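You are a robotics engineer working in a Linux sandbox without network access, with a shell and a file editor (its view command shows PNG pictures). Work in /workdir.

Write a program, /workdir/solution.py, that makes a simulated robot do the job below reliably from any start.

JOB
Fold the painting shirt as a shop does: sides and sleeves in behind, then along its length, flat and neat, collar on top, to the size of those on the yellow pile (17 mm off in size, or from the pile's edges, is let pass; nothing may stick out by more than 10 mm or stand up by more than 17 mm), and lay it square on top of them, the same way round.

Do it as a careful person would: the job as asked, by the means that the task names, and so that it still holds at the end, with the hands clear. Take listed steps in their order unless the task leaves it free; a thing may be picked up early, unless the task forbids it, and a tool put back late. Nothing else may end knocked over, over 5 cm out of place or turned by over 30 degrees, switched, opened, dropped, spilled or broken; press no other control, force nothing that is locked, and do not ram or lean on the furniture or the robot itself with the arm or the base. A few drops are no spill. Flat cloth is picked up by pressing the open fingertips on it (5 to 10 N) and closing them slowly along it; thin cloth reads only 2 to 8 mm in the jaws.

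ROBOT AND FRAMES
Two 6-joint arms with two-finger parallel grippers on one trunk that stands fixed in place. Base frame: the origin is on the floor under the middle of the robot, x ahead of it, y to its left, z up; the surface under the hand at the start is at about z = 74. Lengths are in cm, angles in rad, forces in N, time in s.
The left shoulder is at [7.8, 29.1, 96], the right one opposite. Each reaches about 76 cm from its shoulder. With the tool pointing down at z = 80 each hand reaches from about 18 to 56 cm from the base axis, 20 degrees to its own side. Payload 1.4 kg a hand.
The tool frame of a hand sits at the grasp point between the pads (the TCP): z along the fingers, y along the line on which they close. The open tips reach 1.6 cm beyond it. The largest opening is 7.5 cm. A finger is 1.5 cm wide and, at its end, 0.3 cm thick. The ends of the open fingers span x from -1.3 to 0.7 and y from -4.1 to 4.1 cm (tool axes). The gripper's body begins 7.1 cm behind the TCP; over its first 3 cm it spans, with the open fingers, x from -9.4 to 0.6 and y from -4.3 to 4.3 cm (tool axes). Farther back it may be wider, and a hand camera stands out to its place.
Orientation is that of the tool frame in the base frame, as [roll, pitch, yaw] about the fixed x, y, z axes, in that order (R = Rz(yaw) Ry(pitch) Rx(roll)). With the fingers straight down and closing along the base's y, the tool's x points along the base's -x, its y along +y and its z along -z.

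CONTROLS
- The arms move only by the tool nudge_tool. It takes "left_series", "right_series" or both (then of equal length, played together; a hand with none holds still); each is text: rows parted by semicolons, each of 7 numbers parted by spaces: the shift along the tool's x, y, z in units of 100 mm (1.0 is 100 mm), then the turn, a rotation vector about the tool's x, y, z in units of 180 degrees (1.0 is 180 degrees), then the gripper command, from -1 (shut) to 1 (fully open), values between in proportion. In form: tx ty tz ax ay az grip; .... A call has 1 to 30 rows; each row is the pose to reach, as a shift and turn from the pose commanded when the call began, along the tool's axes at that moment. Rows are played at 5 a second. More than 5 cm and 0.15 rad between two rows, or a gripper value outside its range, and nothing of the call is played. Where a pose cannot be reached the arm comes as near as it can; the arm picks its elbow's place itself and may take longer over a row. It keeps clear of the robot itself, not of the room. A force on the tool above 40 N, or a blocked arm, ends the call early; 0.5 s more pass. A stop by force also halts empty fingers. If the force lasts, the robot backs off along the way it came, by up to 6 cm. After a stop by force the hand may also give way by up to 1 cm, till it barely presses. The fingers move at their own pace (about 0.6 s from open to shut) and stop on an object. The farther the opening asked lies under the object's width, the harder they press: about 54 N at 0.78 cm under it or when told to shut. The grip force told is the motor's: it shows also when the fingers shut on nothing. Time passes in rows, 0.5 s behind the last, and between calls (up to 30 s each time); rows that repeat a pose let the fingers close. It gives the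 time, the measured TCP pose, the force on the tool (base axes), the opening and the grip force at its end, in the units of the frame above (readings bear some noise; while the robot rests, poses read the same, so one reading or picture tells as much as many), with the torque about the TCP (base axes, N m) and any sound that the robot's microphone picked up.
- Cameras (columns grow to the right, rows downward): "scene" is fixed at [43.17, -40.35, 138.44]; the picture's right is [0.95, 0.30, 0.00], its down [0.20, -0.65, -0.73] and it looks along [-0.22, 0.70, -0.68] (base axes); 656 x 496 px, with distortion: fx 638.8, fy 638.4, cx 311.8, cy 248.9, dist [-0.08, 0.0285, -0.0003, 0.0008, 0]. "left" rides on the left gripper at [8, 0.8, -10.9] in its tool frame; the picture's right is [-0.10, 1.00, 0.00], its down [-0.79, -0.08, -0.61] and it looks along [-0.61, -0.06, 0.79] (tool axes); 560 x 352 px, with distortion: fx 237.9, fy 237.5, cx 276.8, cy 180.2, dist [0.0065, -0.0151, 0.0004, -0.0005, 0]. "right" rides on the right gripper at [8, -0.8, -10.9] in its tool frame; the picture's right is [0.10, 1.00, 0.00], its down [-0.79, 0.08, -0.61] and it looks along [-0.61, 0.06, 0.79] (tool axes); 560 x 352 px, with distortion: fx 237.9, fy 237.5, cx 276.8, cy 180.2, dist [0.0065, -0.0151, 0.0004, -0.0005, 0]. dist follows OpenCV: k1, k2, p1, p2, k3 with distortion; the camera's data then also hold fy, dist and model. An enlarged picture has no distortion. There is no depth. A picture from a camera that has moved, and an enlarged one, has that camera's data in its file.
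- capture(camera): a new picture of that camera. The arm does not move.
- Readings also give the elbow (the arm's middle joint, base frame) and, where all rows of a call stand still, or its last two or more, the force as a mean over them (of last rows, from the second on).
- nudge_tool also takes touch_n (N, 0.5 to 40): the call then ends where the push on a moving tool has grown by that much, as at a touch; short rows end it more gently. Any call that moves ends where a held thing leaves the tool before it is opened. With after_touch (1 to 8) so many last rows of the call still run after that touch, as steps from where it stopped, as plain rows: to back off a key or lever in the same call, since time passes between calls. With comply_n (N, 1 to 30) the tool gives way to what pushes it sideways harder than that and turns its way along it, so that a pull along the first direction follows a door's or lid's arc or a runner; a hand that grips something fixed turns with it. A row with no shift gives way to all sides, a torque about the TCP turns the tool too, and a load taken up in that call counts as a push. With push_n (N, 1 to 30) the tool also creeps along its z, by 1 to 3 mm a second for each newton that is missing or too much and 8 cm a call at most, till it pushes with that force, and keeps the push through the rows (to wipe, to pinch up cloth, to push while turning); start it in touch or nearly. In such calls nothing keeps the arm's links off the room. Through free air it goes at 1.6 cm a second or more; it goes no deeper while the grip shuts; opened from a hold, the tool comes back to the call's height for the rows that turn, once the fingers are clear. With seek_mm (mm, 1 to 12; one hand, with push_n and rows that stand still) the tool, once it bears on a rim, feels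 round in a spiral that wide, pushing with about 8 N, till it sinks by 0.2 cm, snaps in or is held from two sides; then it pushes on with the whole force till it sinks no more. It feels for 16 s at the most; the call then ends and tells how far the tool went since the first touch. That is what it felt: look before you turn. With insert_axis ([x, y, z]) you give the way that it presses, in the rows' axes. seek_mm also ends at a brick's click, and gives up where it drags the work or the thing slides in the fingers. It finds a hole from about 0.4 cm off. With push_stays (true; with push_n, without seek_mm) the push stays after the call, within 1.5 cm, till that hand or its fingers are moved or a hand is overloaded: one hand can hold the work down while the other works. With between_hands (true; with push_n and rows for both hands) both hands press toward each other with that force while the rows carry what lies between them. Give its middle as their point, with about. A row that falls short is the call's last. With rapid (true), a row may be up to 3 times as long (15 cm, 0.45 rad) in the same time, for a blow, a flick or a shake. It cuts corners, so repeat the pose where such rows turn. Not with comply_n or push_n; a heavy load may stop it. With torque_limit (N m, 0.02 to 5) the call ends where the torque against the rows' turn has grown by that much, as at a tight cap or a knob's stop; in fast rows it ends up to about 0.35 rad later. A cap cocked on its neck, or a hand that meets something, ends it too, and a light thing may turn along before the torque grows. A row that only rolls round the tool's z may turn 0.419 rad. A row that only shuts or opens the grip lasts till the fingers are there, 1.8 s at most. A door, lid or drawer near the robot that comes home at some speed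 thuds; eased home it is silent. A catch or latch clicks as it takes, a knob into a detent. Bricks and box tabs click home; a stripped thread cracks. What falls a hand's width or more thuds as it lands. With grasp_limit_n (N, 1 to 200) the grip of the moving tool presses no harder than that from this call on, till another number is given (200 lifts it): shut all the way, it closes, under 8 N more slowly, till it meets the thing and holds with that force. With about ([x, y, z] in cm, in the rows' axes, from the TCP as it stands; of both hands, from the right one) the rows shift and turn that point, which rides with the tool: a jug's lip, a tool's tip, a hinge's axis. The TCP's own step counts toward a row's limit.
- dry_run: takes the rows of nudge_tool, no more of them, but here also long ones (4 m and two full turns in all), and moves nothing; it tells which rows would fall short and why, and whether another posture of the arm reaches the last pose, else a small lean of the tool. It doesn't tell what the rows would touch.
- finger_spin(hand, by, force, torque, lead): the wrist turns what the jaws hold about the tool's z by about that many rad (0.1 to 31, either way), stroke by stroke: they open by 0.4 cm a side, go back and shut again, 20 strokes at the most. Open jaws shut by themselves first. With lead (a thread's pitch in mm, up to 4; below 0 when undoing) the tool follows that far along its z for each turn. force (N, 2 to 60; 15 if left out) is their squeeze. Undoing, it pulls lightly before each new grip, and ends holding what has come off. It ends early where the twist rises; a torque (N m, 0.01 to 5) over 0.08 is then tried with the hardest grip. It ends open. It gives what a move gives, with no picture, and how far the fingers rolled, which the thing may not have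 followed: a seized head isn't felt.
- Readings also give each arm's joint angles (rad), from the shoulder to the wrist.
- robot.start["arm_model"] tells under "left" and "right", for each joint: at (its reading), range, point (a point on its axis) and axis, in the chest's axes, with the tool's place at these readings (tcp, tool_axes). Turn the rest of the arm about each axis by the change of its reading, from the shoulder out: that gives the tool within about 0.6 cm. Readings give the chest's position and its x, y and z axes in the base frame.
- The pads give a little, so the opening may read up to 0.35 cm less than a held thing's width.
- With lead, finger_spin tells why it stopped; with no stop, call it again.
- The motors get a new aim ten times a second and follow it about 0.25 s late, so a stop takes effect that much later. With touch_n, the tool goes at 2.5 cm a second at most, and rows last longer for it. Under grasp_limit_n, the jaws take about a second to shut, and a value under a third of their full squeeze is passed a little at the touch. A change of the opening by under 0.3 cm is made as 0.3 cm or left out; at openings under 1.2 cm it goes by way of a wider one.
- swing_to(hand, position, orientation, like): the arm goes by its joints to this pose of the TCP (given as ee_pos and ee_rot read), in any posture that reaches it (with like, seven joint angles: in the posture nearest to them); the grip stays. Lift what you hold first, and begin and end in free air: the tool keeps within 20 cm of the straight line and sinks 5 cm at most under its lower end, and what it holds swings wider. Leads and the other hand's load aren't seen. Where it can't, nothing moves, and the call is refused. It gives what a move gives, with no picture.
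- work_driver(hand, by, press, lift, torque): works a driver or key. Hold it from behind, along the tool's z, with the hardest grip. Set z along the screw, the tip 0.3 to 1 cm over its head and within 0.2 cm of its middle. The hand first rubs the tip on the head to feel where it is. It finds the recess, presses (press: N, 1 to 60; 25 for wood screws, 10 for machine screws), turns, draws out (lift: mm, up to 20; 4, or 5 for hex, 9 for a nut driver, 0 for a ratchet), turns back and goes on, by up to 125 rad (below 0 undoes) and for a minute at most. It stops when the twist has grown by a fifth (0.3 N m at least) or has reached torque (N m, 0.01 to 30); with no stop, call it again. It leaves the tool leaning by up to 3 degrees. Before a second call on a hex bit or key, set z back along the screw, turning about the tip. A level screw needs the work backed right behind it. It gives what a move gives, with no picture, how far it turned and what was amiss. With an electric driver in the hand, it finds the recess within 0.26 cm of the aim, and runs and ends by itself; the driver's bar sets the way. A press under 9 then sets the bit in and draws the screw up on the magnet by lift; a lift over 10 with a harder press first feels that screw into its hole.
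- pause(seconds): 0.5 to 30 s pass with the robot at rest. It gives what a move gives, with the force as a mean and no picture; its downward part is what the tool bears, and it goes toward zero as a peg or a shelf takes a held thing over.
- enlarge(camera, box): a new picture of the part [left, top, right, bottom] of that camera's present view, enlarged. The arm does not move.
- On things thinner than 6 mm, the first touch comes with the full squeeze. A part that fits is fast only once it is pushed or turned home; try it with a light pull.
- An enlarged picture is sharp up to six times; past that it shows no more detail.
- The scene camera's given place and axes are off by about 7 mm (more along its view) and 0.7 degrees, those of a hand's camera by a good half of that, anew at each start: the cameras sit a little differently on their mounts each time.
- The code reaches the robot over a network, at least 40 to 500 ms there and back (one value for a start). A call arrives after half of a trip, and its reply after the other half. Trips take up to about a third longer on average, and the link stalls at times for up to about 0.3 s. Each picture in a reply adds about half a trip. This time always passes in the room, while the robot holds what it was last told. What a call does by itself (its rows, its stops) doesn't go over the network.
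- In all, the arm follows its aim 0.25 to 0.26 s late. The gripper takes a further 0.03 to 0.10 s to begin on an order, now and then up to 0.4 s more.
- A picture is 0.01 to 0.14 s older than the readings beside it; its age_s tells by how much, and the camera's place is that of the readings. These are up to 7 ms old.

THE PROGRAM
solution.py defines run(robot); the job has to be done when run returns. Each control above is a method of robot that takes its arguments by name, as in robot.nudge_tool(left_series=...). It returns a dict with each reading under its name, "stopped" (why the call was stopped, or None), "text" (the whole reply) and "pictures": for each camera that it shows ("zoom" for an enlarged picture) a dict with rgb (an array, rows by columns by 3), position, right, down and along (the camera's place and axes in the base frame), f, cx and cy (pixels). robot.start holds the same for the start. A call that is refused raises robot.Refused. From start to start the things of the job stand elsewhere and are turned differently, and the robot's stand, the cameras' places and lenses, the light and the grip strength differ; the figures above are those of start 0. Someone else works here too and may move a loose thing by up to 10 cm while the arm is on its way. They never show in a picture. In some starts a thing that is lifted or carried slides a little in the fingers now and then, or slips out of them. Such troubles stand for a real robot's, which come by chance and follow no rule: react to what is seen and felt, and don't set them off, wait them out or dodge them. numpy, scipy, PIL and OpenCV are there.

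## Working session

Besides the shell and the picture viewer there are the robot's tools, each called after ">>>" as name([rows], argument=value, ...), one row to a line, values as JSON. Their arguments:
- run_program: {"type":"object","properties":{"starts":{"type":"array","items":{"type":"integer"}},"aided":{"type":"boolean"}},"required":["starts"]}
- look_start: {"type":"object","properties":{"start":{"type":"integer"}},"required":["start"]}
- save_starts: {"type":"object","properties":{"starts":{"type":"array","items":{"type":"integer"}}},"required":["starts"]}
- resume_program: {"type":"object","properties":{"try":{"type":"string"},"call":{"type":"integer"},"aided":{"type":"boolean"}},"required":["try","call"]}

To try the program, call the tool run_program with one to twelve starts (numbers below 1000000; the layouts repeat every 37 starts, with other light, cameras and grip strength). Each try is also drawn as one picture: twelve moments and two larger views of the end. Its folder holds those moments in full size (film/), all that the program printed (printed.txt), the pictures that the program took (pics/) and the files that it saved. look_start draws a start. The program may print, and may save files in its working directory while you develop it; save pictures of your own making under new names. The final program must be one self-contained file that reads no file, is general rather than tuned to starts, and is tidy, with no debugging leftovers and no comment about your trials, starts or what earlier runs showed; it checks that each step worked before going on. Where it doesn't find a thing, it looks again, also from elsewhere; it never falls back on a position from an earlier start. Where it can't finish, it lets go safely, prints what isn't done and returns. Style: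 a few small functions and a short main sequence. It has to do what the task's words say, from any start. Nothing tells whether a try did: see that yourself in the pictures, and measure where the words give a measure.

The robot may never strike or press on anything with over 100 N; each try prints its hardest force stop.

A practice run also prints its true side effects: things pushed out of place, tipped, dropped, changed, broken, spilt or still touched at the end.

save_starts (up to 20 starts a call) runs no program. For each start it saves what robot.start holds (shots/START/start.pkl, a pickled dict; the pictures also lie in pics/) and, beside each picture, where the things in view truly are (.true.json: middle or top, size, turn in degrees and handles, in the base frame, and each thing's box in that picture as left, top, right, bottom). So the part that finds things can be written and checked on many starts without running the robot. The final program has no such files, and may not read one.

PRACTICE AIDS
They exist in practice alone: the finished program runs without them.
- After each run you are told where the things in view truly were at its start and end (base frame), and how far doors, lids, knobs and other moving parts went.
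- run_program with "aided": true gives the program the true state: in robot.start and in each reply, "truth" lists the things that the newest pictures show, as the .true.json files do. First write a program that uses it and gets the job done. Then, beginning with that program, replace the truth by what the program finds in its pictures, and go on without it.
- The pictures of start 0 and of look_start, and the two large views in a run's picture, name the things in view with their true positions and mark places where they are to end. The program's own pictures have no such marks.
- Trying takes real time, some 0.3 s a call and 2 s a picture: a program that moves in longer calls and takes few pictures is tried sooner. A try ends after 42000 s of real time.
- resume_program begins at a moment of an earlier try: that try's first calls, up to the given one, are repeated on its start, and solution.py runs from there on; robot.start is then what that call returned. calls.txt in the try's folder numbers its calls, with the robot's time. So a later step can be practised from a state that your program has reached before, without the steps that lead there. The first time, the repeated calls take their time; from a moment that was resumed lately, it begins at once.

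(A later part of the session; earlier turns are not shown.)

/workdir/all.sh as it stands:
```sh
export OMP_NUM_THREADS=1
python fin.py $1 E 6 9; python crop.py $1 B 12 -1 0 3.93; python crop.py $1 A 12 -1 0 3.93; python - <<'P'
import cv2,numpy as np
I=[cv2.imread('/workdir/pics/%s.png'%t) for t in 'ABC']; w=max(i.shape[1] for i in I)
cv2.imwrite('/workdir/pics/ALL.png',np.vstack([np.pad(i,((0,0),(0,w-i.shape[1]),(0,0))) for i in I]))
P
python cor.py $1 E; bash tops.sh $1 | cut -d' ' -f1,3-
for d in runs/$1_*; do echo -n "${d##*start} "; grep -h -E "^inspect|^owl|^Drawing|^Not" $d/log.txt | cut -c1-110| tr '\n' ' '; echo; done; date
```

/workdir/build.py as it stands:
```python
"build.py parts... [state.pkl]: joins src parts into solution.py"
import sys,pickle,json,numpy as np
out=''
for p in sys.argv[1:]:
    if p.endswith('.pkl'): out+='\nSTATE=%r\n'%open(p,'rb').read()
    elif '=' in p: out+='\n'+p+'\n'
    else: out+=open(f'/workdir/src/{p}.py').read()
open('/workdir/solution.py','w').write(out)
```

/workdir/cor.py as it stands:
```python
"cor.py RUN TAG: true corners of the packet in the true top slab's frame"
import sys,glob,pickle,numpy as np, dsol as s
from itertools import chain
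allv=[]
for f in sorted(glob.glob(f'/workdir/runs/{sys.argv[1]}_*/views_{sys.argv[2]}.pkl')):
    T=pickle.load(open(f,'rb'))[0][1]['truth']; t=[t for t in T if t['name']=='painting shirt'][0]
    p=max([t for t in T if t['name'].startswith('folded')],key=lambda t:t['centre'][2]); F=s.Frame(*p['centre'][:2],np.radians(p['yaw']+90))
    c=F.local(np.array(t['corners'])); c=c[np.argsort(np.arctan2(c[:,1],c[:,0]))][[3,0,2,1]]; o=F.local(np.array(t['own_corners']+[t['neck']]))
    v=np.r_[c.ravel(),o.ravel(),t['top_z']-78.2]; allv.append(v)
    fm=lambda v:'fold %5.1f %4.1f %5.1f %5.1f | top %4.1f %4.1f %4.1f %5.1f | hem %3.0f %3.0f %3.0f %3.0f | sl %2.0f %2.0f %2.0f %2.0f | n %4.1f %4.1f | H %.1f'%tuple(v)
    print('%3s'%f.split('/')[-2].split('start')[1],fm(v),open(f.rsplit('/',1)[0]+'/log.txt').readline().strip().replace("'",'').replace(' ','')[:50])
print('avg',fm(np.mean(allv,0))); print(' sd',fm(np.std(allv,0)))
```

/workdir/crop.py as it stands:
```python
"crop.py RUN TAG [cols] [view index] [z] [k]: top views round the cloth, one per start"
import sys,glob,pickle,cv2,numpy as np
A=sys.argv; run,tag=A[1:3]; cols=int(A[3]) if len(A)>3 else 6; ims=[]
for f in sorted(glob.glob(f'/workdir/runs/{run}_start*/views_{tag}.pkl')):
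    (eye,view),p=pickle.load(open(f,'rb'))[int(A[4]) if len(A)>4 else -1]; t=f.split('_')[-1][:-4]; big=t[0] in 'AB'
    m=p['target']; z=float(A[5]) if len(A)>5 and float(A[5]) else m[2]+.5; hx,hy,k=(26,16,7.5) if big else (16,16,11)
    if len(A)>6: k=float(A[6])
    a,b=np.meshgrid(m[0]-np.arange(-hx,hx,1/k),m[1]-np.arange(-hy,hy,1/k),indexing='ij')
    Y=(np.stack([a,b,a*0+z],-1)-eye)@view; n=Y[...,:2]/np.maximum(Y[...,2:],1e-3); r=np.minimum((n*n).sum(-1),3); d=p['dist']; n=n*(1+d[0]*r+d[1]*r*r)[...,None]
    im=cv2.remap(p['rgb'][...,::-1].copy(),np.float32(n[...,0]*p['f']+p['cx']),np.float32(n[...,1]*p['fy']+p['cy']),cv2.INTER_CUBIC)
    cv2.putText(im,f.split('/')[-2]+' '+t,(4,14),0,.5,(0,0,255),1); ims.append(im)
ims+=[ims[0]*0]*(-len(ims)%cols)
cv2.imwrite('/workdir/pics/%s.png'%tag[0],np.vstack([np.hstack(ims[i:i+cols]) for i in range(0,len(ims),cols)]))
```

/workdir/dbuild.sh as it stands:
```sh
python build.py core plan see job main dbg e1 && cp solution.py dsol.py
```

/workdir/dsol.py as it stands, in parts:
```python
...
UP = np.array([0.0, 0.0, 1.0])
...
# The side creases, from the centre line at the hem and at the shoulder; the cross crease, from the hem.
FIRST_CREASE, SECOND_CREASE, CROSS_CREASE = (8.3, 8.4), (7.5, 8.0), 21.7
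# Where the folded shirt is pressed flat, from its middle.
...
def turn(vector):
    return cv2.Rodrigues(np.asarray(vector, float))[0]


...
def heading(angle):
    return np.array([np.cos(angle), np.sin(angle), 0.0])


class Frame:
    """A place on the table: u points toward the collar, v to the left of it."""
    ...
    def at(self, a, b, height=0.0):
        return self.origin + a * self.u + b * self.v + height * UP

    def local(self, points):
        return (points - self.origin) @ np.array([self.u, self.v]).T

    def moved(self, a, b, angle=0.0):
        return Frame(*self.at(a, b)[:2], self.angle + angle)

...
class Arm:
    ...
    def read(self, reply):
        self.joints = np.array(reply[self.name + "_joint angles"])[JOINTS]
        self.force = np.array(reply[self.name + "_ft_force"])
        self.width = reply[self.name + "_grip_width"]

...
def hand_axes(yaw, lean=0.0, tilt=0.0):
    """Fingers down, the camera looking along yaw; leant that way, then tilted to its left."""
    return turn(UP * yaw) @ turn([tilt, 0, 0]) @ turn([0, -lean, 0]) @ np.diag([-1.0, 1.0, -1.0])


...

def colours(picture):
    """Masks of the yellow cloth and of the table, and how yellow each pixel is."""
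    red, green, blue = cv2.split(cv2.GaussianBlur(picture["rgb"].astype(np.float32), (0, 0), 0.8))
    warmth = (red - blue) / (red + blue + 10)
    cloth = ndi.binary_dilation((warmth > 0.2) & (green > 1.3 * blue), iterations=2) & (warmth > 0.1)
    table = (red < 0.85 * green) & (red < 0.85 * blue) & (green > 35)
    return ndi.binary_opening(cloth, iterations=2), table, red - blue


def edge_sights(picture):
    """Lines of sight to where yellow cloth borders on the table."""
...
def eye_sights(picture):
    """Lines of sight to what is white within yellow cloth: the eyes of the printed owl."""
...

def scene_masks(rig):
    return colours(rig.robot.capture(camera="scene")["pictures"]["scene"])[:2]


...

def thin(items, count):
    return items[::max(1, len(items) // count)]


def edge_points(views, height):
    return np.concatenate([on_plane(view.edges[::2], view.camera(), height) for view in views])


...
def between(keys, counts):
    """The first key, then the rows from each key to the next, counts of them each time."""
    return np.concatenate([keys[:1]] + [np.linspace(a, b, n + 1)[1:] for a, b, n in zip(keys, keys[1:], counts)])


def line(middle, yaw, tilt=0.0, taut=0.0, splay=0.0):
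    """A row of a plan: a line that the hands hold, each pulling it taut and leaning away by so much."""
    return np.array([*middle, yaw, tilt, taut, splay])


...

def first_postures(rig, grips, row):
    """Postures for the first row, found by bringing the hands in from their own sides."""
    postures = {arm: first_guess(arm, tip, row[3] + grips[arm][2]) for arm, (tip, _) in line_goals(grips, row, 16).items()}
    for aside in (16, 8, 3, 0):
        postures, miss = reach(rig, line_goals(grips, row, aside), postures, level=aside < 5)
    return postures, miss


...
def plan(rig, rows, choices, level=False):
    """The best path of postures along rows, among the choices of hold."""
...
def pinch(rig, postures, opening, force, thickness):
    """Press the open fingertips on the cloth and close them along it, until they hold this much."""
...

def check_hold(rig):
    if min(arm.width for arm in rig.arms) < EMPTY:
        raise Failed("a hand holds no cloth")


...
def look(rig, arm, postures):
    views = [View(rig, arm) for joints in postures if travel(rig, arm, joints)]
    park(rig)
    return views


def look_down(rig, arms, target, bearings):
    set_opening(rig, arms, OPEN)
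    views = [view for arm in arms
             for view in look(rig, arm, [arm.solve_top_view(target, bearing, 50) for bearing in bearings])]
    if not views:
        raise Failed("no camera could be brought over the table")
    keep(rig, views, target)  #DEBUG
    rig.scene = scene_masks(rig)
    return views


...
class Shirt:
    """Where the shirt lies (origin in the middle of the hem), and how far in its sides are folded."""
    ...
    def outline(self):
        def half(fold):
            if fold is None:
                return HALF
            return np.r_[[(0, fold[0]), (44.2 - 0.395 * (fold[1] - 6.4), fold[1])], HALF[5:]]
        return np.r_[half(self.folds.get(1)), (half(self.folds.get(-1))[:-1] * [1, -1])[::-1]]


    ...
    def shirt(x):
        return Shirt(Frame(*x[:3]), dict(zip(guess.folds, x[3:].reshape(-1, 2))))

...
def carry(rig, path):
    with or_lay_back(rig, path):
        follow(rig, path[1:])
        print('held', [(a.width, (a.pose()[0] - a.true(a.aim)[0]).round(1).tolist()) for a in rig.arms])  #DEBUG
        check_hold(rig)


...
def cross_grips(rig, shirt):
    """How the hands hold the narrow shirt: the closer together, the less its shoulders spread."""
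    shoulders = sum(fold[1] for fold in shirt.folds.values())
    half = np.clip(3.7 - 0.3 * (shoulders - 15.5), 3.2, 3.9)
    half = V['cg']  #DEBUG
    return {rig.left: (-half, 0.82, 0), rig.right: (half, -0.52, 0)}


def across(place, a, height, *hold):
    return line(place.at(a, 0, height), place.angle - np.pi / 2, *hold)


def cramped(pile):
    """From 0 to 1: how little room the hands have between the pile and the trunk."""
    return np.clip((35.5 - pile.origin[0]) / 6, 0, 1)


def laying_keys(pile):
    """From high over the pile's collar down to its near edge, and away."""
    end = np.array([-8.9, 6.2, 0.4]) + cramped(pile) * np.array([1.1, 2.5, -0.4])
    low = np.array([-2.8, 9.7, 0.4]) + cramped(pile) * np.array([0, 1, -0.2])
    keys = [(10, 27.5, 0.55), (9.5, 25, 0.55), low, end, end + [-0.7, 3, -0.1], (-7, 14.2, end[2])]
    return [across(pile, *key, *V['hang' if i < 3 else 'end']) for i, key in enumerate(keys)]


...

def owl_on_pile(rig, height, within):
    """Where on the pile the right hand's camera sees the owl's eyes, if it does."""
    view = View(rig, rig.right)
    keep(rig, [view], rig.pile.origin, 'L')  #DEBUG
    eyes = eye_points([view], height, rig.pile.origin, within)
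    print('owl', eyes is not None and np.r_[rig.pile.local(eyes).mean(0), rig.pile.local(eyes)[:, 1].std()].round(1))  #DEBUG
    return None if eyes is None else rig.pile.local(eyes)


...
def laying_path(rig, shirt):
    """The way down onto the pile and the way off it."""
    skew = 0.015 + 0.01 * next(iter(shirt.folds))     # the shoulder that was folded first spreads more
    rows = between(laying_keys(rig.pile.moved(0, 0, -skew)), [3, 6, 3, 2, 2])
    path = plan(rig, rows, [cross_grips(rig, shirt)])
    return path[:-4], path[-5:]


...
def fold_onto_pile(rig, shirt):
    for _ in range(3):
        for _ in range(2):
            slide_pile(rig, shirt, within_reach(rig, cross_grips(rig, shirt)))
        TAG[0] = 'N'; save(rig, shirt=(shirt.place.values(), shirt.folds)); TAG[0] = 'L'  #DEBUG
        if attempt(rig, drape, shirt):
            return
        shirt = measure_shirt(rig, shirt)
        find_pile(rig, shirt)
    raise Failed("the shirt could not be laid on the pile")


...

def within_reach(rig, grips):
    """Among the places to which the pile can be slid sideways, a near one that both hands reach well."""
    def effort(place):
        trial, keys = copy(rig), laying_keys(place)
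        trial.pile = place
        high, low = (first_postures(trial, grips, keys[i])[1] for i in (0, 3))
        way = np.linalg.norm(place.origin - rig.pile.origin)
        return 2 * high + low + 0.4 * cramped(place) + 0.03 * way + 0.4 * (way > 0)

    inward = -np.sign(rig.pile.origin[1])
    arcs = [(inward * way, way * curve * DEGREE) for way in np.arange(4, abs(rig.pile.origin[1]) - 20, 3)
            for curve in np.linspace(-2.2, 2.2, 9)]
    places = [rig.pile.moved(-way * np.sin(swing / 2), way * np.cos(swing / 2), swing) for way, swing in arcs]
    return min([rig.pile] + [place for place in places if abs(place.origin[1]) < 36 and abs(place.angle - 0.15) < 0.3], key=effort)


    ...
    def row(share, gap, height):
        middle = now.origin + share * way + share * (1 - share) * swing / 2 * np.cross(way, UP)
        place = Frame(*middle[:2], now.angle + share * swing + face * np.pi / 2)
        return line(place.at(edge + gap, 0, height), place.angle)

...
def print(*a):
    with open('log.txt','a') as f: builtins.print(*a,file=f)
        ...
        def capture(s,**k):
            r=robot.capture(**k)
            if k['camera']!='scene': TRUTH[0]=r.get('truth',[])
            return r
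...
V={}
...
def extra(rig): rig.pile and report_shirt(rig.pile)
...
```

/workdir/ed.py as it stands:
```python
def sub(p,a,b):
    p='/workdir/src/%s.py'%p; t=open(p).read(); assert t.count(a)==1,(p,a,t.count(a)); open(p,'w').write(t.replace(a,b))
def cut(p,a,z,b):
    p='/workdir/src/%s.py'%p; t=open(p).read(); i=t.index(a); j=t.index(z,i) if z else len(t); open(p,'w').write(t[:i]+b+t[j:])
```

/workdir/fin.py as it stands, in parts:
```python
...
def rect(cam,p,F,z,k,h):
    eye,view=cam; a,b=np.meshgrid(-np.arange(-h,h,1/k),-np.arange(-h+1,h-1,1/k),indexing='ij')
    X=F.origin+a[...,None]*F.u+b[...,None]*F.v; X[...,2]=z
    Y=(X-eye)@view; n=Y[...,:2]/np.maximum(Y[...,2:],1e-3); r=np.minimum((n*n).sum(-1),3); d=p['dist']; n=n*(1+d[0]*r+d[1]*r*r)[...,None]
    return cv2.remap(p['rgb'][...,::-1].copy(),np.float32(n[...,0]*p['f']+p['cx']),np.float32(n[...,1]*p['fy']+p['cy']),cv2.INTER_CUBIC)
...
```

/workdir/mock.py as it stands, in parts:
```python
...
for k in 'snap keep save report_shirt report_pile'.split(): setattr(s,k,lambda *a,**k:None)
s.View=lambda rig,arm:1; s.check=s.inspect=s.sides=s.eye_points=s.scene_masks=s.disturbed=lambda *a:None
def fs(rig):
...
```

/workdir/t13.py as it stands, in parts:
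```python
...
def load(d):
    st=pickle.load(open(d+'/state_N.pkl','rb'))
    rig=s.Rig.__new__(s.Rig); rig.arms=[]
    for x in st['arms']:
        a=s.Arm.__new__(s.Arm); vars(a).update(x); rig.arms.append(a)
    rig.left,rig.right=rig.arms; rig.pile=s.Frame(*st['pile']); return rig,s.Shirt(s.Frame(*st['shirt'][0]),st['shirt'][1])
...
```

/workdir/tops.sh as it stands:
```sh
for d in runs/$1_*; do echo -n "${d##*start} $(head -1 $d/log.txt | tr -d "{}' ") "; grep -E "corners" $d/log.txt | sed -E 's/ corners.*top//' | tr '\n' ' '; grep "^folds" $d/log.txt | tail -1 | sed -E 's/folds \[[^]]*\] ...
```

View /workdir/pics/T.png

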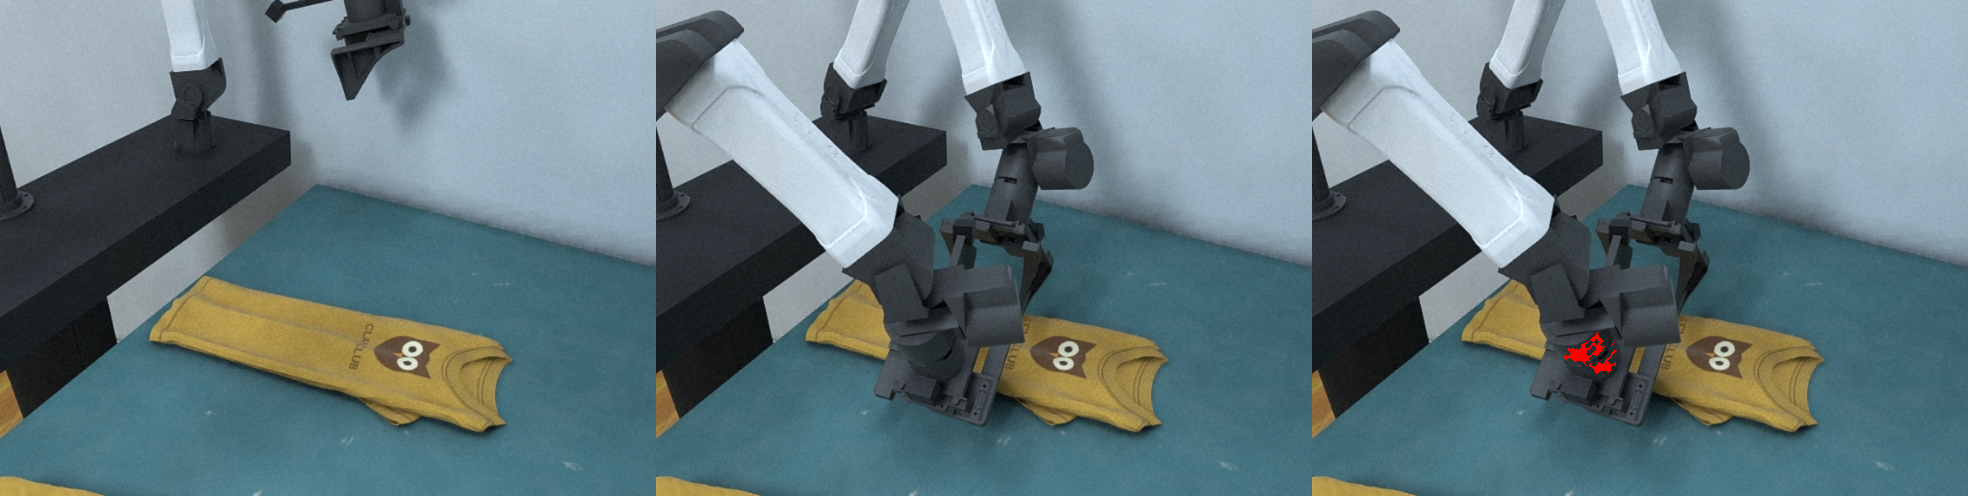

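```bash
cd /workdir && cat > fa.py <<'P'
import glob,cv2,numpy as np,dsol as s,re
from scipy import ndimage as ndi
def masks(f):
    p=dict(rgb=cv2.imread(f)[...,::-1]); cloth,table,_=s.colours(p)
    r,g,b=cv2.split(cv2.GaussianBlur(p['rgb'].astype(np.float32),(0,0),.8)); t=(g-r)/(g+r+1); med=np.median(t[table])
    return cloth,table,table&(t>.7*med),med
O=[]
for d in sorted(glob.glob('runs/03[0-5]_*')):
    F=sorted(glob.glob(d+'/pics/*scene.png')); M=[masks(f) for f in F]
    for a,b in zip(M,M[1:]):
        O.append([ndi.binary_erosion(a[0]&b[k],iterations=2).sum() for k in (1,2)]+[b[3]])
O=np.array(O); print(np.percentile(O[:,2],[0,5,50,95,100]).round(2)); k=(O[:,0]>10)&(O[:,0]<2500); print(O[k,:2].astype(int).tolist()); k=O[:,0]>=2500; print(np.percentile(O[k,1]/O[k,0],[0,1,5,50]).round(2))
P
OMP_NUM_THREADS=1 python fa.py; cat > ft.py <<'P'
import glob,cv2,numpy as np,dsol as s,re,sys,pickle
from fin import rect
class W:
    def __init__(v,c,p): v.c=c; v.p=p; v.edges=s.edge_sights(p); v.eyes=s.eye_sights(p)
    def camera(v): return v.c
I=[]
for n in sys.argv[1:]:
    d=glob.glob('runs/*_start'+n)[-1]; V=[W(*x) for x in pickle.load(open(d+'/views_B.pkl','rb'))]
    m=re.findall(r'folds \[(.*?)\] (\S+) \[(.*?)\] \[(.*?)\]',open(d+'/log.txt').read())[1]
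    F=s.Frame(*map(float,m[0].split()),np.radians(float(m[1]))); sh=s.Shirt(F,dict(zip(eval(m[2]),np.array(m[3].split(),float).reshape(2,2)))); G=F.moved(21,0); k,h=9,28; col=[]
    px=lambda q:np.int32(np.c_[(h-1-q[:,1])*k,(h-q[:,0])*k])
    for v in V:
        im=rect(v.c,v.p,G,74.65,k,h); cv2.polylines(im,[px(sh.outline()-[21,0])],True,(255,255,255))
        for x in px(G.local(s.edge_points([v],74.65))): cv2.circle(im,tuple(map(int,x)),1,(0,0,255),-1)
        col.append(im[:,110:-110])
    I.append(np.vstack(col))
cv2.imwrite('pics/T.png',np.hstack(I))
P
OMP_NUM_THREADS=1 python ft.py 397 406 307 314 206 353
```

```text
[0.13 0.14 0.19 0.23 0.24]
[[134, 117], [40, 18], [204, 192], [383, 354], [55, 50], [159, 0], [78, 67], [21, 2], [16, 11], [99, 79], [73, 0], [1690, 1631], [40, 15], [1604, 1598], [2323, 2323], [651, 636], [30, 21], [322, 322], [2204, 2204], [154, 120], [33, 33], [46, 0], [59, 43], [1416, 1037], [879, 874], [38, 38], [278, 278], [12, 8], [236, 226], [450, 446], [63, 45], [252, 215], [28, 28], [65, 41], [76, 76], [83, 74], [54, 43], [40, 34], [696, 0], [720, 0], [658, 0], [857, 321], [940, 303], [36, 0], [78, 0], [80, 55], [23, 0], [20, 2], [16, 0], [540, 536], [20, 14]]
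[0.83 0.88 0.95 0.99]
```

View /workdir/pics/T.png

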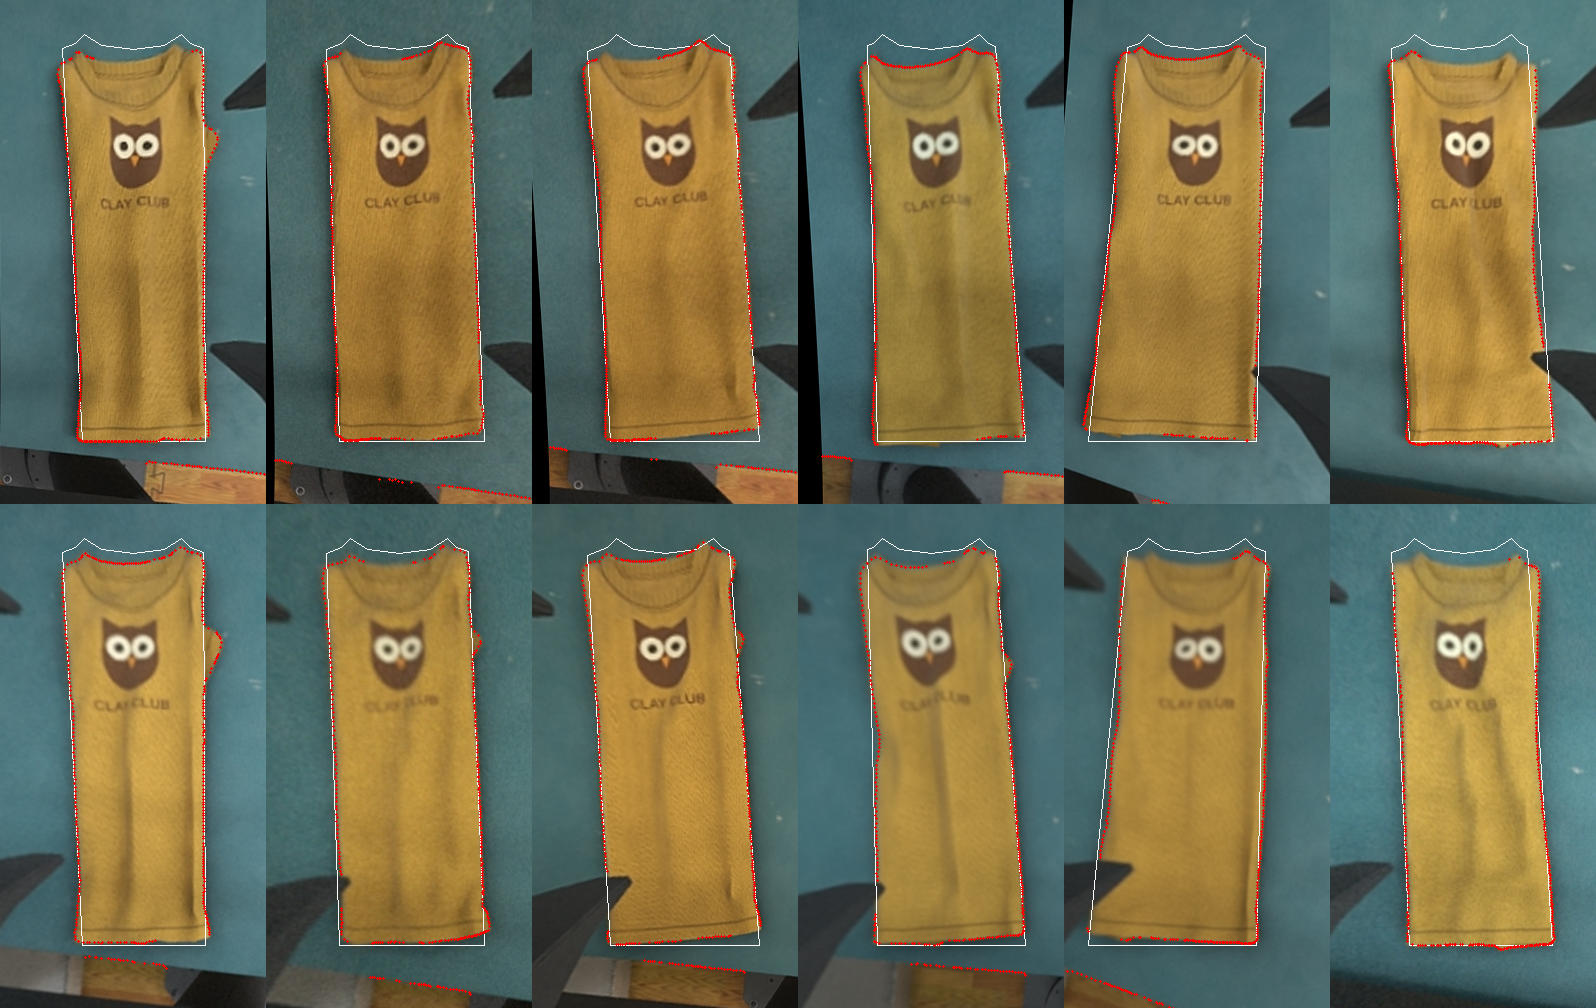

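```bash
cd /workdir && python - <<'P'
from ed import *
cut('core',"def scene_masks(rig):","def thin(",'''def scene(rig):
    return rig.robot.capture(camera="scene")["pictures"]["scene"]


def disturbed(rig):
    """Whether the fixed camera shows bare table where cloth lay at the last look."""
    picture = scene(rig)
    red, green, _ = channels(picture)
    table, tint = colours(picture)[1], (green - red) / (green + red + 1)
    table &= tint > 0.7 * np.median(tint[table])     # the dark hands take on a little of the table's tint
    bared = ndi.binary_erosion(colours(rig.scene)[0] & table, iterations=2).sum()
    print('changed', bared)  #DEBUG
    return bared > 300


''')
sub('core','''def colours(picture):
    """Masks of the yellow cloth and of the table, and how yellow each pixel is."""
    red, green, blue = cv2.split(cv2.GaussianBlur(picture["rgb"].astype(np.float32), (0, 0), 0.8))
''','''def channels(picture):
    return cv2.split(cv2.GaussianBlur(picture["rgb"].astype(np.float32), (0, 0), 0.8))


def colours(picture):
    """Masks of the yellow cloth and of the table, and how yellow each pixel is."""
    red, green, blue = channels(picture)
''')
sub('see',"rig.scene = scene_masks(rig)","rig.scene = scene(rig)")
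sub('core',"(7.5, 8.0), 21.7","(7.5, 8.0), 22.0")
cut('plan',"def line(middle","def first_postures",'''def line(middle, yaw, tilt=0.0, taut=0.0, leans=(0.0, 0.0)):
    """A row of a plan: a line that the hands hold, pulled taut at each end, with their extra leans."""
    return np.array([*middle, yaw, tilt, taut, *leans])


def line_goals(grips, row, aside=0.0):
    """Poses of the hands that hold the line at {arm: (offset from its middle, lean, roll)}."""
    middle, (yaw, tilt, taut), extra = row[:3], row[3:6], dict(left=row[6], right=row[7])
    return {arm: (middle + (offset + np.sign(offset) * taut) * heading(yaw) + [0, aside * arm.side, 0],
                  hand_axes(yaw, lean + extra[arm.name], tilt) @ turn(UP * roll))
            for arm, (offset, lean, roll) in grips.items()}


''')
cut('job',"def across(","def cramped",'''def across(place, a, height, *hold):
    return line(place.at(a, 0, height), place.angle - np.pi / 2, *hold)


def hanging(shirt):
    """The hold that keeps the hanging sides from swinging out: the hands lean away from each other."""
    first = next(iter(shirt.folds))
    return 0.5, np.array([0.16, -0.16]) + V['asym'] * first


''')
cut('job',"def laying_keys(","def owl_on_pile",'''def laying_keys(pile, shirt):
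    """From high over the pile's collar down to its near edge, and away."""
    low = np.array([-2.7, 9.7, 0.4]) + cramped(pile) * np.array([0, 1, -0.2])
    end = np.array([-8.7, 6.2, 0.4]) + cramped(pile) * np.array([1.1, 2.5, -0.4])
    return ([across(pile, *key, *hanging(shirt)) for key in ((10, 27.5, 0.55), (9.4, 25, 0.55), low)] +
            [across(pile, *key, 0.9, (-0.1, 0.1)) for key in (end, end + [-0.7, 3, -0.1], (-7, 14.2, end[2]))])


def lift_doubled(rig, shirt):
    """Lift the narrow shirt by its middle, until it hangs double, and bring it over the pile."""
    left, right = shirt.folds[1], shirt.folds[-1]
    crease = shirt.place.moved(CROSS_CREASE, (left - right).mean() / 2, np.diff(left - right)[0] / 86)
    keys = [across(crease, 0, 0), across(crease, 0.8, 4, 0, 0.5), across(crease, 6, 22, 0.44, *hanging(shirt)),
            across(crease, 6, 27.5, 0.55, *hanging(shirt)), laying_keys(rig.pile, shirt)[0]]
    path = plan(rig, between(keys, [2, 5, 2, 10]), [cross_grips(rig, shirt)])
    pinch(rig, path[0], opening=7.3, force=10, thickness=0.45)
    carry(rig, path)
    return path


''')
sub('job',"laying_keys(rig.pile.moved(0, 0, -skew))","laying_keys(rig.pile.moved(0, 0.15, -skew), shirt)")
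sub('job',"within_reach(rig, cross_grips(rig, shirt)))","within_reach(rig, shirt))")
sub('job',"def within_reach(rig, grips):","def within_reach(rig, shirt):")
sub('job',"first_postures(trial, grips, keys[i])","first_postures(trial, cross_grips(rig, shirt), keys[i])")
sub('job',"copy(rig), laying_keys(place)","copy(rig), laying_keys(place, shirt)")
cut('e1',"BASE=","def check",'''BASE=dict(cg=3.85,asym=0)
A_=dict(asym=0); B_=dict(asym=.08)
VAR={27:B_,35:B_,19:A_,26:A_,32:B_,30:A_,7:A_,11:A_,22:B_,36:A_,20:B_,18:B_}
''')
P
sed -i 's/s.scene_masks=/s.scene=/' mock.py; bash dbuild.sh; OMP_NUM_THREADS=1 python mock.py | sed 's/|.*push to/ .. push/' ; python -c "
import dsol; print([407+k for k in dsol.VAR])"
```

```text
 27 1.0/1.5@22 g3  .. push (39.6 -31.1 11) | 0.0/0.0@0 | 0.0/0.3@16 g7 | 0.6/0.6@0 g5 | 0.0/0.0@14 | 
 35 1.2/1.5@6 g4  .. push (41.7 -28.1 0) | 0.0/0.0@0 | 0.0/0.3@16 g7 | 0.6/0.6@0 g5 | 0.0/0.0@14 | 
 19 1.2/1.7@23 g2  .. push (38.0 -30.5 12) | 0.3/0.3@0 | 0.0/0.3@16 g7 | 0.6/0.6@0 g5 | 0.0/0.0@14 | 
 26 1.3/1.5@6 g3  .. push (31.2 -33.8 4) | 0.0/0.0@0 | 0.0/0.3@12 g7 | 0.6/0.6@0 g5 | 0.0/0.3@7 | 
 32 1.0/1.3@22 g4  .. push (37.1 -32.5 -0) | 0.0/0.0@0 | 0.1/0.3@16 g7 | 0.6/0.6@0 g5 | 0.0/0.0@14 | 
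 30 1.3/1.4@6 g3  .. push (34.7 -31.1 -1) | 0.0/0.0@0 | 0.0/0.3@12 g7 | 0.6/0.6@0 g5 | 0.0/0.0@14 | 
 7 travel via left [-0.52 -0.32  2.11  1.25  0.83  1.4 ] [-0.46  0.3   2.43  0.37  0.61  1.7 ] | 1.4/1.7@6 g3 | 0.9/1.4@9 g5 | 0.0/0.5@12 g7 | 0.6/0.6@0 g5 | 0.0/0.0@11 | 
 11 1.4/1.9@21 g3  .. push (49.0 -21.6 9) | 0.3/0.3@0 | 0.1/0.3@16 g7 | 0.6/0.6@0 g5 | 0.1/0.2@11 | 
 22 1.1/1.4@22 g3  .. push (36.2 -30.5 -3) | 0.0/0.0@0 | 0.0/0.3@16 g7 | 0.6/0.6@0 g5 | 0.0/0.0@14 | 
 36 1.6/2.0@2 g2  .. push (41.1 -26.5 9) | 0.4/0.4@0 | 0.0/0.3@16 g7 | 0.6/0.6@0 g5 | 0.0/0.0@14 | 
 20 travel via left [-0.65 -0.43  2.2   1.34  0.81  1.4 ] [-0.54  0.22  2.53  0.41  0.61  1.7 ]  .. push (36.7 -29.4 8) | 0.0/0.0@0 | 0.0/0.3@16 g7 | 0.6/0.6@0 g5 | 0.0/0.0@14 | 
 18 1.4/1.9@23 g2  .. push (46.2 -25.8 8) | 0.0/0.0@18 | 0.0/0.3@16 g7 | 0.6/0.6@0 g5 | 0.0/0.1@14 | [434, 442, 426, 433, 439, 437, 414, 418, 429, 443, 427, 425]
```

>>> run_program(starts=[434,442,426,433,439,437,414,418,429,443,427,425], aided=true)

```text
start 434: the program ran to its end; ended at 249 s after 144 calls; force stops 0; side effects: sh pile was pushed out of place; picture: runs/036_start434/film.png
truly, at the start (base frame, cm): painting shirt middle [46.9, 2.3, 74.2], its own corners (two of the hem, then the upper outer ends) [[22.5, 17.0, 74.2], [25.2, -16.2, 74.2], [60.4, -22.0, 74.3], [56.3, 28.3, 74.3]], the middle of its top edge [67.1, 3.9, 74.2], 100% lying open; folded painting shirt middle [39.0, -41.0, 77.1], turned -93.0 degrees; folded painting shirt middle [40.0, -41.1, 75.0], turned -96.0 degrees
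truly, at the end (base frame, cm): painting shirt middle [37.1, -35.8, 79.3], its own corners (two of the hem, then the upper outer ends) [[44.3, -29.1, 79.5], [47.5, -36.4, 78.7], [40.4, -29.9, 79.8], [41.1, -37.8, 79.5]], the middle of its top edge [47.7, -33.9, 78.3], 27% lying open; folded painting shirt middle [39.2, -34.7, 77.1], turned -77.0 degrees; folded painting shirt middle [40.3, -33.7, 75.0], turned -77.0 degrees

start 442: the program ran to its end; ended at 236 s after 150 calls; force stops 0; side effects: sh pile was pushed out of place; picture: runs/036_start442/film.png
truly, at the start (base frame, cm): painting shirt middle [52.8, 6.2, 74.2], its own corners (two of the hem, then the upper outer ends) [[26.0, 15.8, 74.2], [35.1, -16.2, 74.2], [70.7, -14.9, 74.3], [56.9, 33.6, 74.3]], the middle of its top edge [72.3, 11.8, 74.2], 100% lying open; folded painting shirt middle [39.8, -34.8, 77.1], turned -102.0 degrees; folded painting shirt middle [40.8, -34.9, 75.0], turned -105.0 degrees
truly, at the end (base frame, cm): painting shirt middle [39.3, -28.4, 79.4], its own corners (two of the hem, then the upper outer ends) [[48.6, -25.8, 78.6], [49.9, -31.8, 78.8], [41.3, -25.4, 80.0], [40.9, -23.2, 80.5]], the middle of its top edge [50.3, -28.2, 78.3], 25% lying open; folded painting shirt middle [41.0, -28.6, 77.1], turned -85.0 degrees; folded painting shirt middle [42.1, -28.1, 75.0], turned -86.0 degrees

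start 426: the program ran to its end; ended at 306 s after 151 calls; force stops 0; side effects: sh pile was pushed out of place; picture: runs/036_start426/film.png
truly, at the start (base frame, cm): painting shirt middle [50.9, 6.9, 74.2], its own corners (two of the hem, then the upper outer ends) [[25.8, 20.3, 74.2], [30.2, -12.7, 74.2], [65.6, -16.6, 74.3], [58.9, 33.4, 74.3]], the middle of its top edge [71.0, 9.6, 74.2], 100% lying open; folded painting shirt middle [40.7, -43.8, 77.1], turned -68.0 degrees; folded painting shirt middle [41.5, -43.0, 75.0], turned -71.0 degrees
truly, at the end (base frame, cm): painting shirt middle [35.2, -32.6, 79.5], its own corners (two of the hem, then the upper outer ends) [[44.1, -29.3, 78.6], [43.7, -31.0, 78.6], [37.0, -26.4, 79.9], [40.7, -37.8, 79.3]], the middle of its top edge [45.9, -30.5, 78.3], 25% lying open; folded painting shirt middle [36.7, -32.3, 77.1], turned -80.0 degrees; folded painting shirt middle [37.9, -31.3, 75.0], turned -80.0 degrees

start 433: the program ran to its end; ended at 259 s after 164 calls; force stops 0; side effects: sh pile was pushed out of place; picture: runs/036_start433/film.png
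truly, at the start (base frame, cm): painting shirt middle [43.3, 2.0, 74.2], its own corners (two of the hem, then the upper outer ends) [[21.4, 20.2, 74.2], [19.1, -13.0, 74.2], [53.0, -24.0, 74.3], [56.5, 26.3, 74.3]], the middle of its top edge [63.5, 0.5, 74.2], 100% lying open; folded painting shirt middle [31.2, -41.9, 77.1], turned -75.0 degrees; folded painting shirt middle [32.2, -40.7, 75.0], turned -78.0 degrees
truly, at the end (base frame, cm): painting shirt middle [28.5, -33.0, 79.3], its own corners (two of the hem, then the upper outer ends) [[36.7, -31.3, 78.8], [36.0, -34.1, 78.6], [32.6, -27.5, 80.0], [32.9, -35.0, 79.6]], the middle of its top edge [40.4, -33.6, 78.3], 29% lying open; folded painting shirt middle [29.6, -32.3, 77.1], turned -84.0 degrees; folded painting shirt middle [30.8, -31.5, 75.0], turned -84.0 degrees

start 439: the program ran to its end; ended at 245 s after 155 calls; force stops 0; side effects: sh pile was pushed out of place; picture: runs/036_start439/film.png
truly, at the start (base frame, cm): painting shirt middle [45.7, 1.2, 74.2], its own corners (two of the hem, then the upper outer ends) [[19.7, 13.0, 74.2], [26.3, -19.7, 74.2], [61.9, -21.2, 74.3], [51.9, 28.2, 74.2]], the middle of its top edge [65.6, 5.3, 74.2], 100% lying open; folded painting shirt middle [33.0, -45.5, 77.1], turned -117.0 degrees; folded painting shirt middle [33.9, -45.1, 75.0], turned -119.0 degrees
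truly, at the end (base frame, cm): painting shirt middle [35.7, -30.8, 79.4], its own corners (two of the hem, then the upper outer ends) [[45.3, -29.1, 78.3], [44.1, -31.7, 78.5], [39.2, -25.6, 79.8], [40.5, -36.3, 79.2]], the middle of its top edge [46.6, -30.1, 78.3], 25% lying open; folded painting shirt middle [37.0, -30.7, 77.1], turned -88.0 degrees; folded painting shirt middle [38.3, -30.2, 75.0], turned -88.0 degrees

start 437: the program ran to its end; ended at 263 s after 150 calls; force stops 0; side effects: sh pile was pushed out of place; picture: runs/036_start437/film.png
truly, at the start (base frame, cm): painting shirt middle [43.3, -2.7, 74.2], its own corners (two of the hem, then the upper outer ends) [[20.9, 14.9, 74.2], [19.5, -18.4, 74.2], [53.7, -28.4, 74.3], [55.8, 22.0, 74.3]], the middle of its top edge [63.6, -3.6, 74.2], 100% lying open; folded painting shirt middle [33.6, -38.9, 77.1], turned -84.0 degrees; folded painting shirt middle [34.8, -38.1, 75.0], turned -87.0 degrees
truly, at the end (base frame, cm): painting shirt middle [31.8, -32.4, 79.2], its own corners (two of the hem, then the upper outer ends) [[40.7, -28.4, 78.6], [39.6, -35.3, 78.8], [36.7, -25.5, 79.9], [34.9, -34.2, 79.4]], the middle of its top edge [44.1, -31.3, 78.3], 29% lying open; folded painting shirt middle [33.1, -32.7, 77.1], turned -85.0 degrees; folded painting shirt middle [34.3, -32.0, 75.0], turned -85.0 degrees

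start 414: the program ran to its end; ended at 233 s after 137 calls; force stops 0; side effects: none; picture: runs/036_start414/film.png
truly, at the start (base frame, cm): painting shirt middle [44.4, 13.0, 74.2], its own corners (two of the hem, then the upper outer ends) [[22.4, 31.1, 74.2], [20.2, -2.1, 74.2], [54.2, -13.0, 74.3], [57.5, 37.4, 74.3]], the middle of its top edge [64.6, 11.6, 74.2], 100% lying open; folded painting shirt middle [32.8, -21.8, 77.1], turned -91.0 degrees; folded painting shirt middle [33.8, -21.6, 75.0], turned -94.0 degrees
truly, at the end (base frame, cm): painting shirt middle [31.7, -21.7, 79.3], its own corners (two of the hem, then the upper outer ends) [[40.4, -18.9, 78.8], [41.7, -23.2, 78.6], [35.6, -17.0, 79.2], [34.6, -27.3, 79.5]], the middle of its top edge [43.2, -22.9, 78.3], 26% lying open; folded painting shirt middle [32.8, -21.8, 77.1], turned -91.0 degrees; folded painting shirt middle [33.8, -21.6, 75.0], turned -94.0 degrees

start 418: the program ran to its end; ended at 261 s after 153 calls; force stops 0; side effects: sh pile was pushed out of place; picture: runs/036_start418/film.png
truly, at the start (base frame, cm): painting shirt middle [46.8, 12.1, 74.2], its own corners (two of the hem, then the upper outer ends) [[21.6, 25.5, 74.2], [26.1, -7.5, 74.2], [61.6, -11.4, 74.3], [54.8, 38.6, 74.3]], the middle of its top edge [66.9, 14.8, 74.2], 100% lying open; folded painting shirt middle [49.5, -32.7, 77.1], turned -78.0 degrees; folded painting shirt middle [50.6, -31.5, 75.0], turned -81.0 degrees
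truly, at the end (base frame, cm): painting shirt middle [45.5, -21.1, 79.5], its own corners (two of the hem, then the upper outer ends) [[55.5, -18.0, 78.6], [52.4, -21.8, 79.3], [48.7, -15.8, 79.8], [48.8, -21.6, 79.1]], the middle of its top edge [56.7, -20.6, 78.3], 25% lying open; folded painting shirt middle [47.1, -20.8, 77.1], turned -84.0 degrees; folded painting shirt middle [48.4, -19.9, 75.0], turned -83.0 degrees

start 429: the program ran to its end; ended at 254 s after 152 calls; force stops 0; side effects: sh pile was pushed out of place; picture: runs/036_start429/film.png
truly, at the start (base frame, cm): painting shirt middle [45.9, 0.9, 74.2], its own corners (two of the hem, then the upper outer ends) [[20.2, 13.3, 74.2], [26.0, -19.5, 74.2], [61.5, -22.0, 74.3], [52.9, 27.7, 74.3]], the middle of its top edge [65.9, 4.4, 74.2], 100% lying open; folded painting shirt middle [32.9, -40.6, 77.1], turned -112.0 degrees; folded painting shirt middle [33.8, -40.2, 75.0], turned -115.0 degrees
truly, at the end (base frame, cm): painting shirt middle [33.6, -31.8, 79.3], its own corners (two of the hem, then the upper outer ends) [[43.3, -28.4, 78.6], [42.2, -33.0, 79.1], [37.2, -27.9, 79.5], [36.8, -38.1, 79.4]], the middle of its top edge [45.1, -31.8, 78.3], 26% lying open; folded painting shirt middle [35.4, -31.6, 77.1], turned -89.0 degrees; folded painting shirt middle [36.6, -31.2, 75.0], turned -89.0 degrees

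start 443: the program ran to its end; ended at 162 s after 133 calls; force stops 0; side effects: none; picture: runs/036_start443/film.png
truly, at the start (base frame, cm): painting shirt middle [50.1, 7.1, 74.2], its own corners (two of the hem, then the upper outer ends) [[28.7, 26.0, 74.2], [25.4, -7.2, 74.2], [59.0, -19.1, 74.3], [63.9, 31.1, 74.3]], the middle of its top edge [70.3, 5.2, 74.2], 100% lying open; folded painting shirt middle [44.0, -39.5, 77.1], turned -64.0 degrees; folded painting shirt middle [44.7, -39.0, 75.0], turned -67.0 degrees
truly, at the end (base frame, cm): painting shirt middle [42.8, 7.7, 74.8], its own corners (two of the hem, then the upper outer ends) [[31.2, 21.7, 74.2], [23.8, -4.2, 74.2], [57.5, -12.0, 74.5], [40.9, 25.9, 74.1]], the middle of its top edge [60.4, 9.6, 74.2], 66% lying open; folded painting shirt middle [44.0, -39.5, 77.1], turned -64.0 degrees; folded painting shirt middle [44.7, -39.0, 75.0], turned -67.0 degrees

start 427: the program ran to its end; ended at 227 s after 142 calls; force stops 0; side effects: sh pile was pushed out of place; picture: runs/036_start427/film.png
truly, at the start (base frame, cm): painting shirt middle [42.2, 13.9, 74.2], its own corners (two of the hem, then the upper outer ends) [[20.3, 32.2, 74.2], [17.9, -1.0, 74.2], [51.8, -12.1, 74.3], [55.5, 38.2, 74.3]], the middle of its top edge [62.4, 12.4, 74.2], 100% lying open; folded painting shirt middle [36.1, -37.0, 77.1], turned -87.0 degrees; folded painting shirt middle [37.2, -36.4, 75.0], turned -90.0 degrees
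truly, at the end (base frame, cm): painting shirt middle [34.5, -31.3, 79.4], its own corners (two of the hem, then the upper outer ends) [[42.5, -28.2, 78.5], [43.5, -32.6, 78.8], [37.3, -29.3, 79.0], [38.3, -36.5, 79.8]], the middle of its top edge [46.6, -31.1, 78.3], 27% lying open; folded painting shirt middle [36.0, -30.9, 77.1], turned -88.0 degrees; folded painting shirt middle [37.2, -30.5, 75.0], turned -88.0 degrees

start 425: the program ran to its end; ended at 243 s after 151 calls; force stops 0; side effects: sh pile was pushed out of place; picture: runs/036_start425/film.png
truly, at the start (base frame, cm): painting shirt middle [52.3, 10.9, 74.2], its own corners (two of the hem, then the upper outer ends) [[27.7, 25.4, 74.2], [30.8, -7.8, 74.2], [66.0, -13.2, 74.3], [61.4, 37.0, 74.3]], the middle of its top edge [72.5, 12.7, 74.2], 100% lying open; folded painting shirt middle [45.1, -35.5, 77.1], turned -97.0 degrees; folded painting shirt middle [46.1, -35.8, 75.0], turned -99.0 degrees
truly, at the end (base frame, cm): painting shirt middle [44.4, -29.7, 79.6], its own corners (two of the hem, then the upper outer ends) [[52.5, -27.5, 78.6], [52.3, -28.8, 78.5], [47.0, -23.7, 80.0], [49.1, -33.5, 79.4]], the middle of its top edge [54.2, -28.1, 78.3], 25% lying open; folded painting shirt middle [45.8, -29.4, 77.1], turned -79.0 degrees; folded painting shirt middle [46.7, -28.6, 75.0], turned -81.0 degrees
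```

```bash
cd /workdir && bash all.sh 036
```

```text
414 fold -10.4  8.6 -10.5  -7.3 | top 10.9  7.2  8.5  -9.7 | hem   8   3   9  -1 | sl  3  5  2 -5 | n 10.4 -0.9 | H 3.2 {asym:0}
418 fold -10.5  8.0 -11.7  -8.2 | top  9.6  7.3  9.4  -8.5 | hem   9   2   5  -2 | sl  2  5  2 -1 | n  9.6 -0.8 | H 3.3 {asym:0}
425 fold -11.0  7.7 -11.3  -8.3 | top  8.8  8.8  9.3  -8.3 | hem   7   1   6  -1 | sl  2  5  2 -5 | n  8.5 -0.3 | H 3.4 {asym:0.08}
426 fold -10.9  7.5 -10.5  -8.3 | top  8.6  9.1 10.2  -6.9 | hem   8   2   7   0 | sl  1  6  3 -6 | n  9.4  0.2 | H 3.1 {asym:0}
427 fold -11.8  6.9 -10.2  -8.3 | top 10.9  7.4  9.7  -8.5 | hem   7   2   7  -2 | sl  1  2  2 -6 | n 10.6 -0.6 | H 3.4 {asym:0.08}
429 fold -11.1  7.7 -11.6  -7.6 | top  9.4  7.7  9.3  -8.3 | hem   8   3   7  -2 | sl  2  4  1 -7 | n  9.7 -0.4 | H 3.0 {asym:0.08}
433 fold  -9.9  8.8 -11.2  -9.0 | top  9.6  8.5  9.9 -10.5 | hem   7   0   6  -2 | sl  3  4  3 -3 | n 10.6 -2.4 | H 2.9 {asym:0}
434 fold -11.7  7.8 -11.8  -9.0 | top  7.1  8.8  9.2  -8.0 | hem   6   4   8  -4 | sl  2  4  1 -3 | n  8.5 -1.1 | H 3.0 {asym:0.08}
437 fold -10.9  8.1 -11.4  -7.5 | top  9.1 10.3 10.9  -7.7 | hem   8   4   6  -3 | sl  4  7  2 -2 | n 11.1  0.4 | H 2.7 {asym:0}
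439 fold -10.6  7.8 -11.2  -8.4 | top  8.1  9.1  9.6  -8.6 | hem   8   1   7  -1 | sl  2  5  3 -6 | n  9.6  0.3 | H 3.1 {asym:0.08}
442 fold -11.4  8.0 -11.4  -8.0 | top  8.6  8.4  9.8  -7.5 | hem   8   2   9  -4 | sl  1  3  0  5 | n  9.3 -0.4 | H 3.5 {asym:0.08}
avg fold -10.9  7.9 -11.2  -8.2 | top  9.2  8.4  9.6  -8.4 | hem   8   2   7  -2 | sl  2  5  2 -3 | n  9.7 -0.6 | H 3.1
 sd fold   0.5  0.5   0.5   0.5 | top  1.1  0.9  0.6   1.0 | hem   1   1   1   1 | sl  1  1  1  3 | n  0.8  0.8 | H 0.2
414 A 76.2 B 77.1 C 82.4 E 81.4 [-1, 1] [8.3 7.7 7.6 7.6]  left 0.86  right 0.69  
418 A 76.4 B 76.4 C 82.5 E 81.5 [1, -1] [ 6.8  8.4 10.1  7.6]  left 0.63  right 0.87  
425 A 77.2 B 76.6 C 82.7 E 81.6 [1, -1] [6.5 7.8 9.5 7.2]  left 0.83  right 0.73  
426 A 76.3 B 76.4 C 82.2 E 81.3 [1, -1] [8.7 7.8 7.7 7.9]  left 0.67  right 0.74  
427 A 76.0 B 76.9 C 82.2 E 81.6 [-1, 1] [8.3 8.8 7.7 7.4]  left 0.78  right 0.70  
429 A 76.0 B 76.7 C 82.0 E 81.2 [1, -1] [7.  7.5 8.9 7.5]  left 0.78  right 0.64  
433 A 76.6 B 76.4 C 82.6 E 81.1 [1, -1] [9.5 8.9 8.5 7.7]  left 0.79  right 0.79  
434 A 76.0 B 76.8 C 82.0 E 81.2 [1, -1] [11.2  8.7  6.4  7.6]  left 0.90  right 0.71  
437 A 76.2 B 76.4 C 82.7 E 80.9 [1, -1] [9.2 8.6 7.2 7.8]  left 0.80  right 0.82  
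439 A 76.1 B 76.8 C 82.1 E 81.3 [1, -1] [9.5 7.1 6.4 8.3]  left 0.65  right 0.87  
442 A 75.9 B 77.3 C 82.7 E 81.7 [1, -1] [8.3 7.8 8.2 7. ]  left 0.73  right 0.68  
443 A 79.5 [] []  left 0.20  right 0.43  Not done: folding the shirt onto the pile; the shirt does not lie flat. 
414 owl [-0.4  0.1  1.4] owl [-0.8  0.   1.5] 
418 owl [-0.1 -0.1  1.6] owl [ 0.4 -0.3  1.6] 
425 owl [-0.1 -0.1  1.4] owl [-0.2  0.4  1.5] 
426 owl [-0.3 -0.   1.4] owl [-0.5  0.1  1.5] 
427 owl [-0.3 -0.2  1.5] owl [0.5 0.2 1.4] 
429 owl [0.  0.1 1.4] owl [-0.2 -0.1  1.5] 
433 owl [-0.1  0.   1.4] owl [ 1.  -1.4  1.5] 
434 owl [-0.  -0.1  1.4] owl [-1.4 -0.8  1.4] 
437 owl [-0.1 -0.1  1.4] owl [ 0.7 -0.2  1.6] 
439 owl [-0.4 -0.   1.5] owl [-0.7  0.1  1.5] 
442 owl [-0.  -0.1  1.4] owl [ 0.4 -0.2  1.8] 
443 Drawing back: a move ended early: out of reach Drawing back: a hand holds no cloth Not done: folding the shirt onto the pile; the shirt does not lie flat. 
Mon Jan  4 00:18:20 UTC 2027
```

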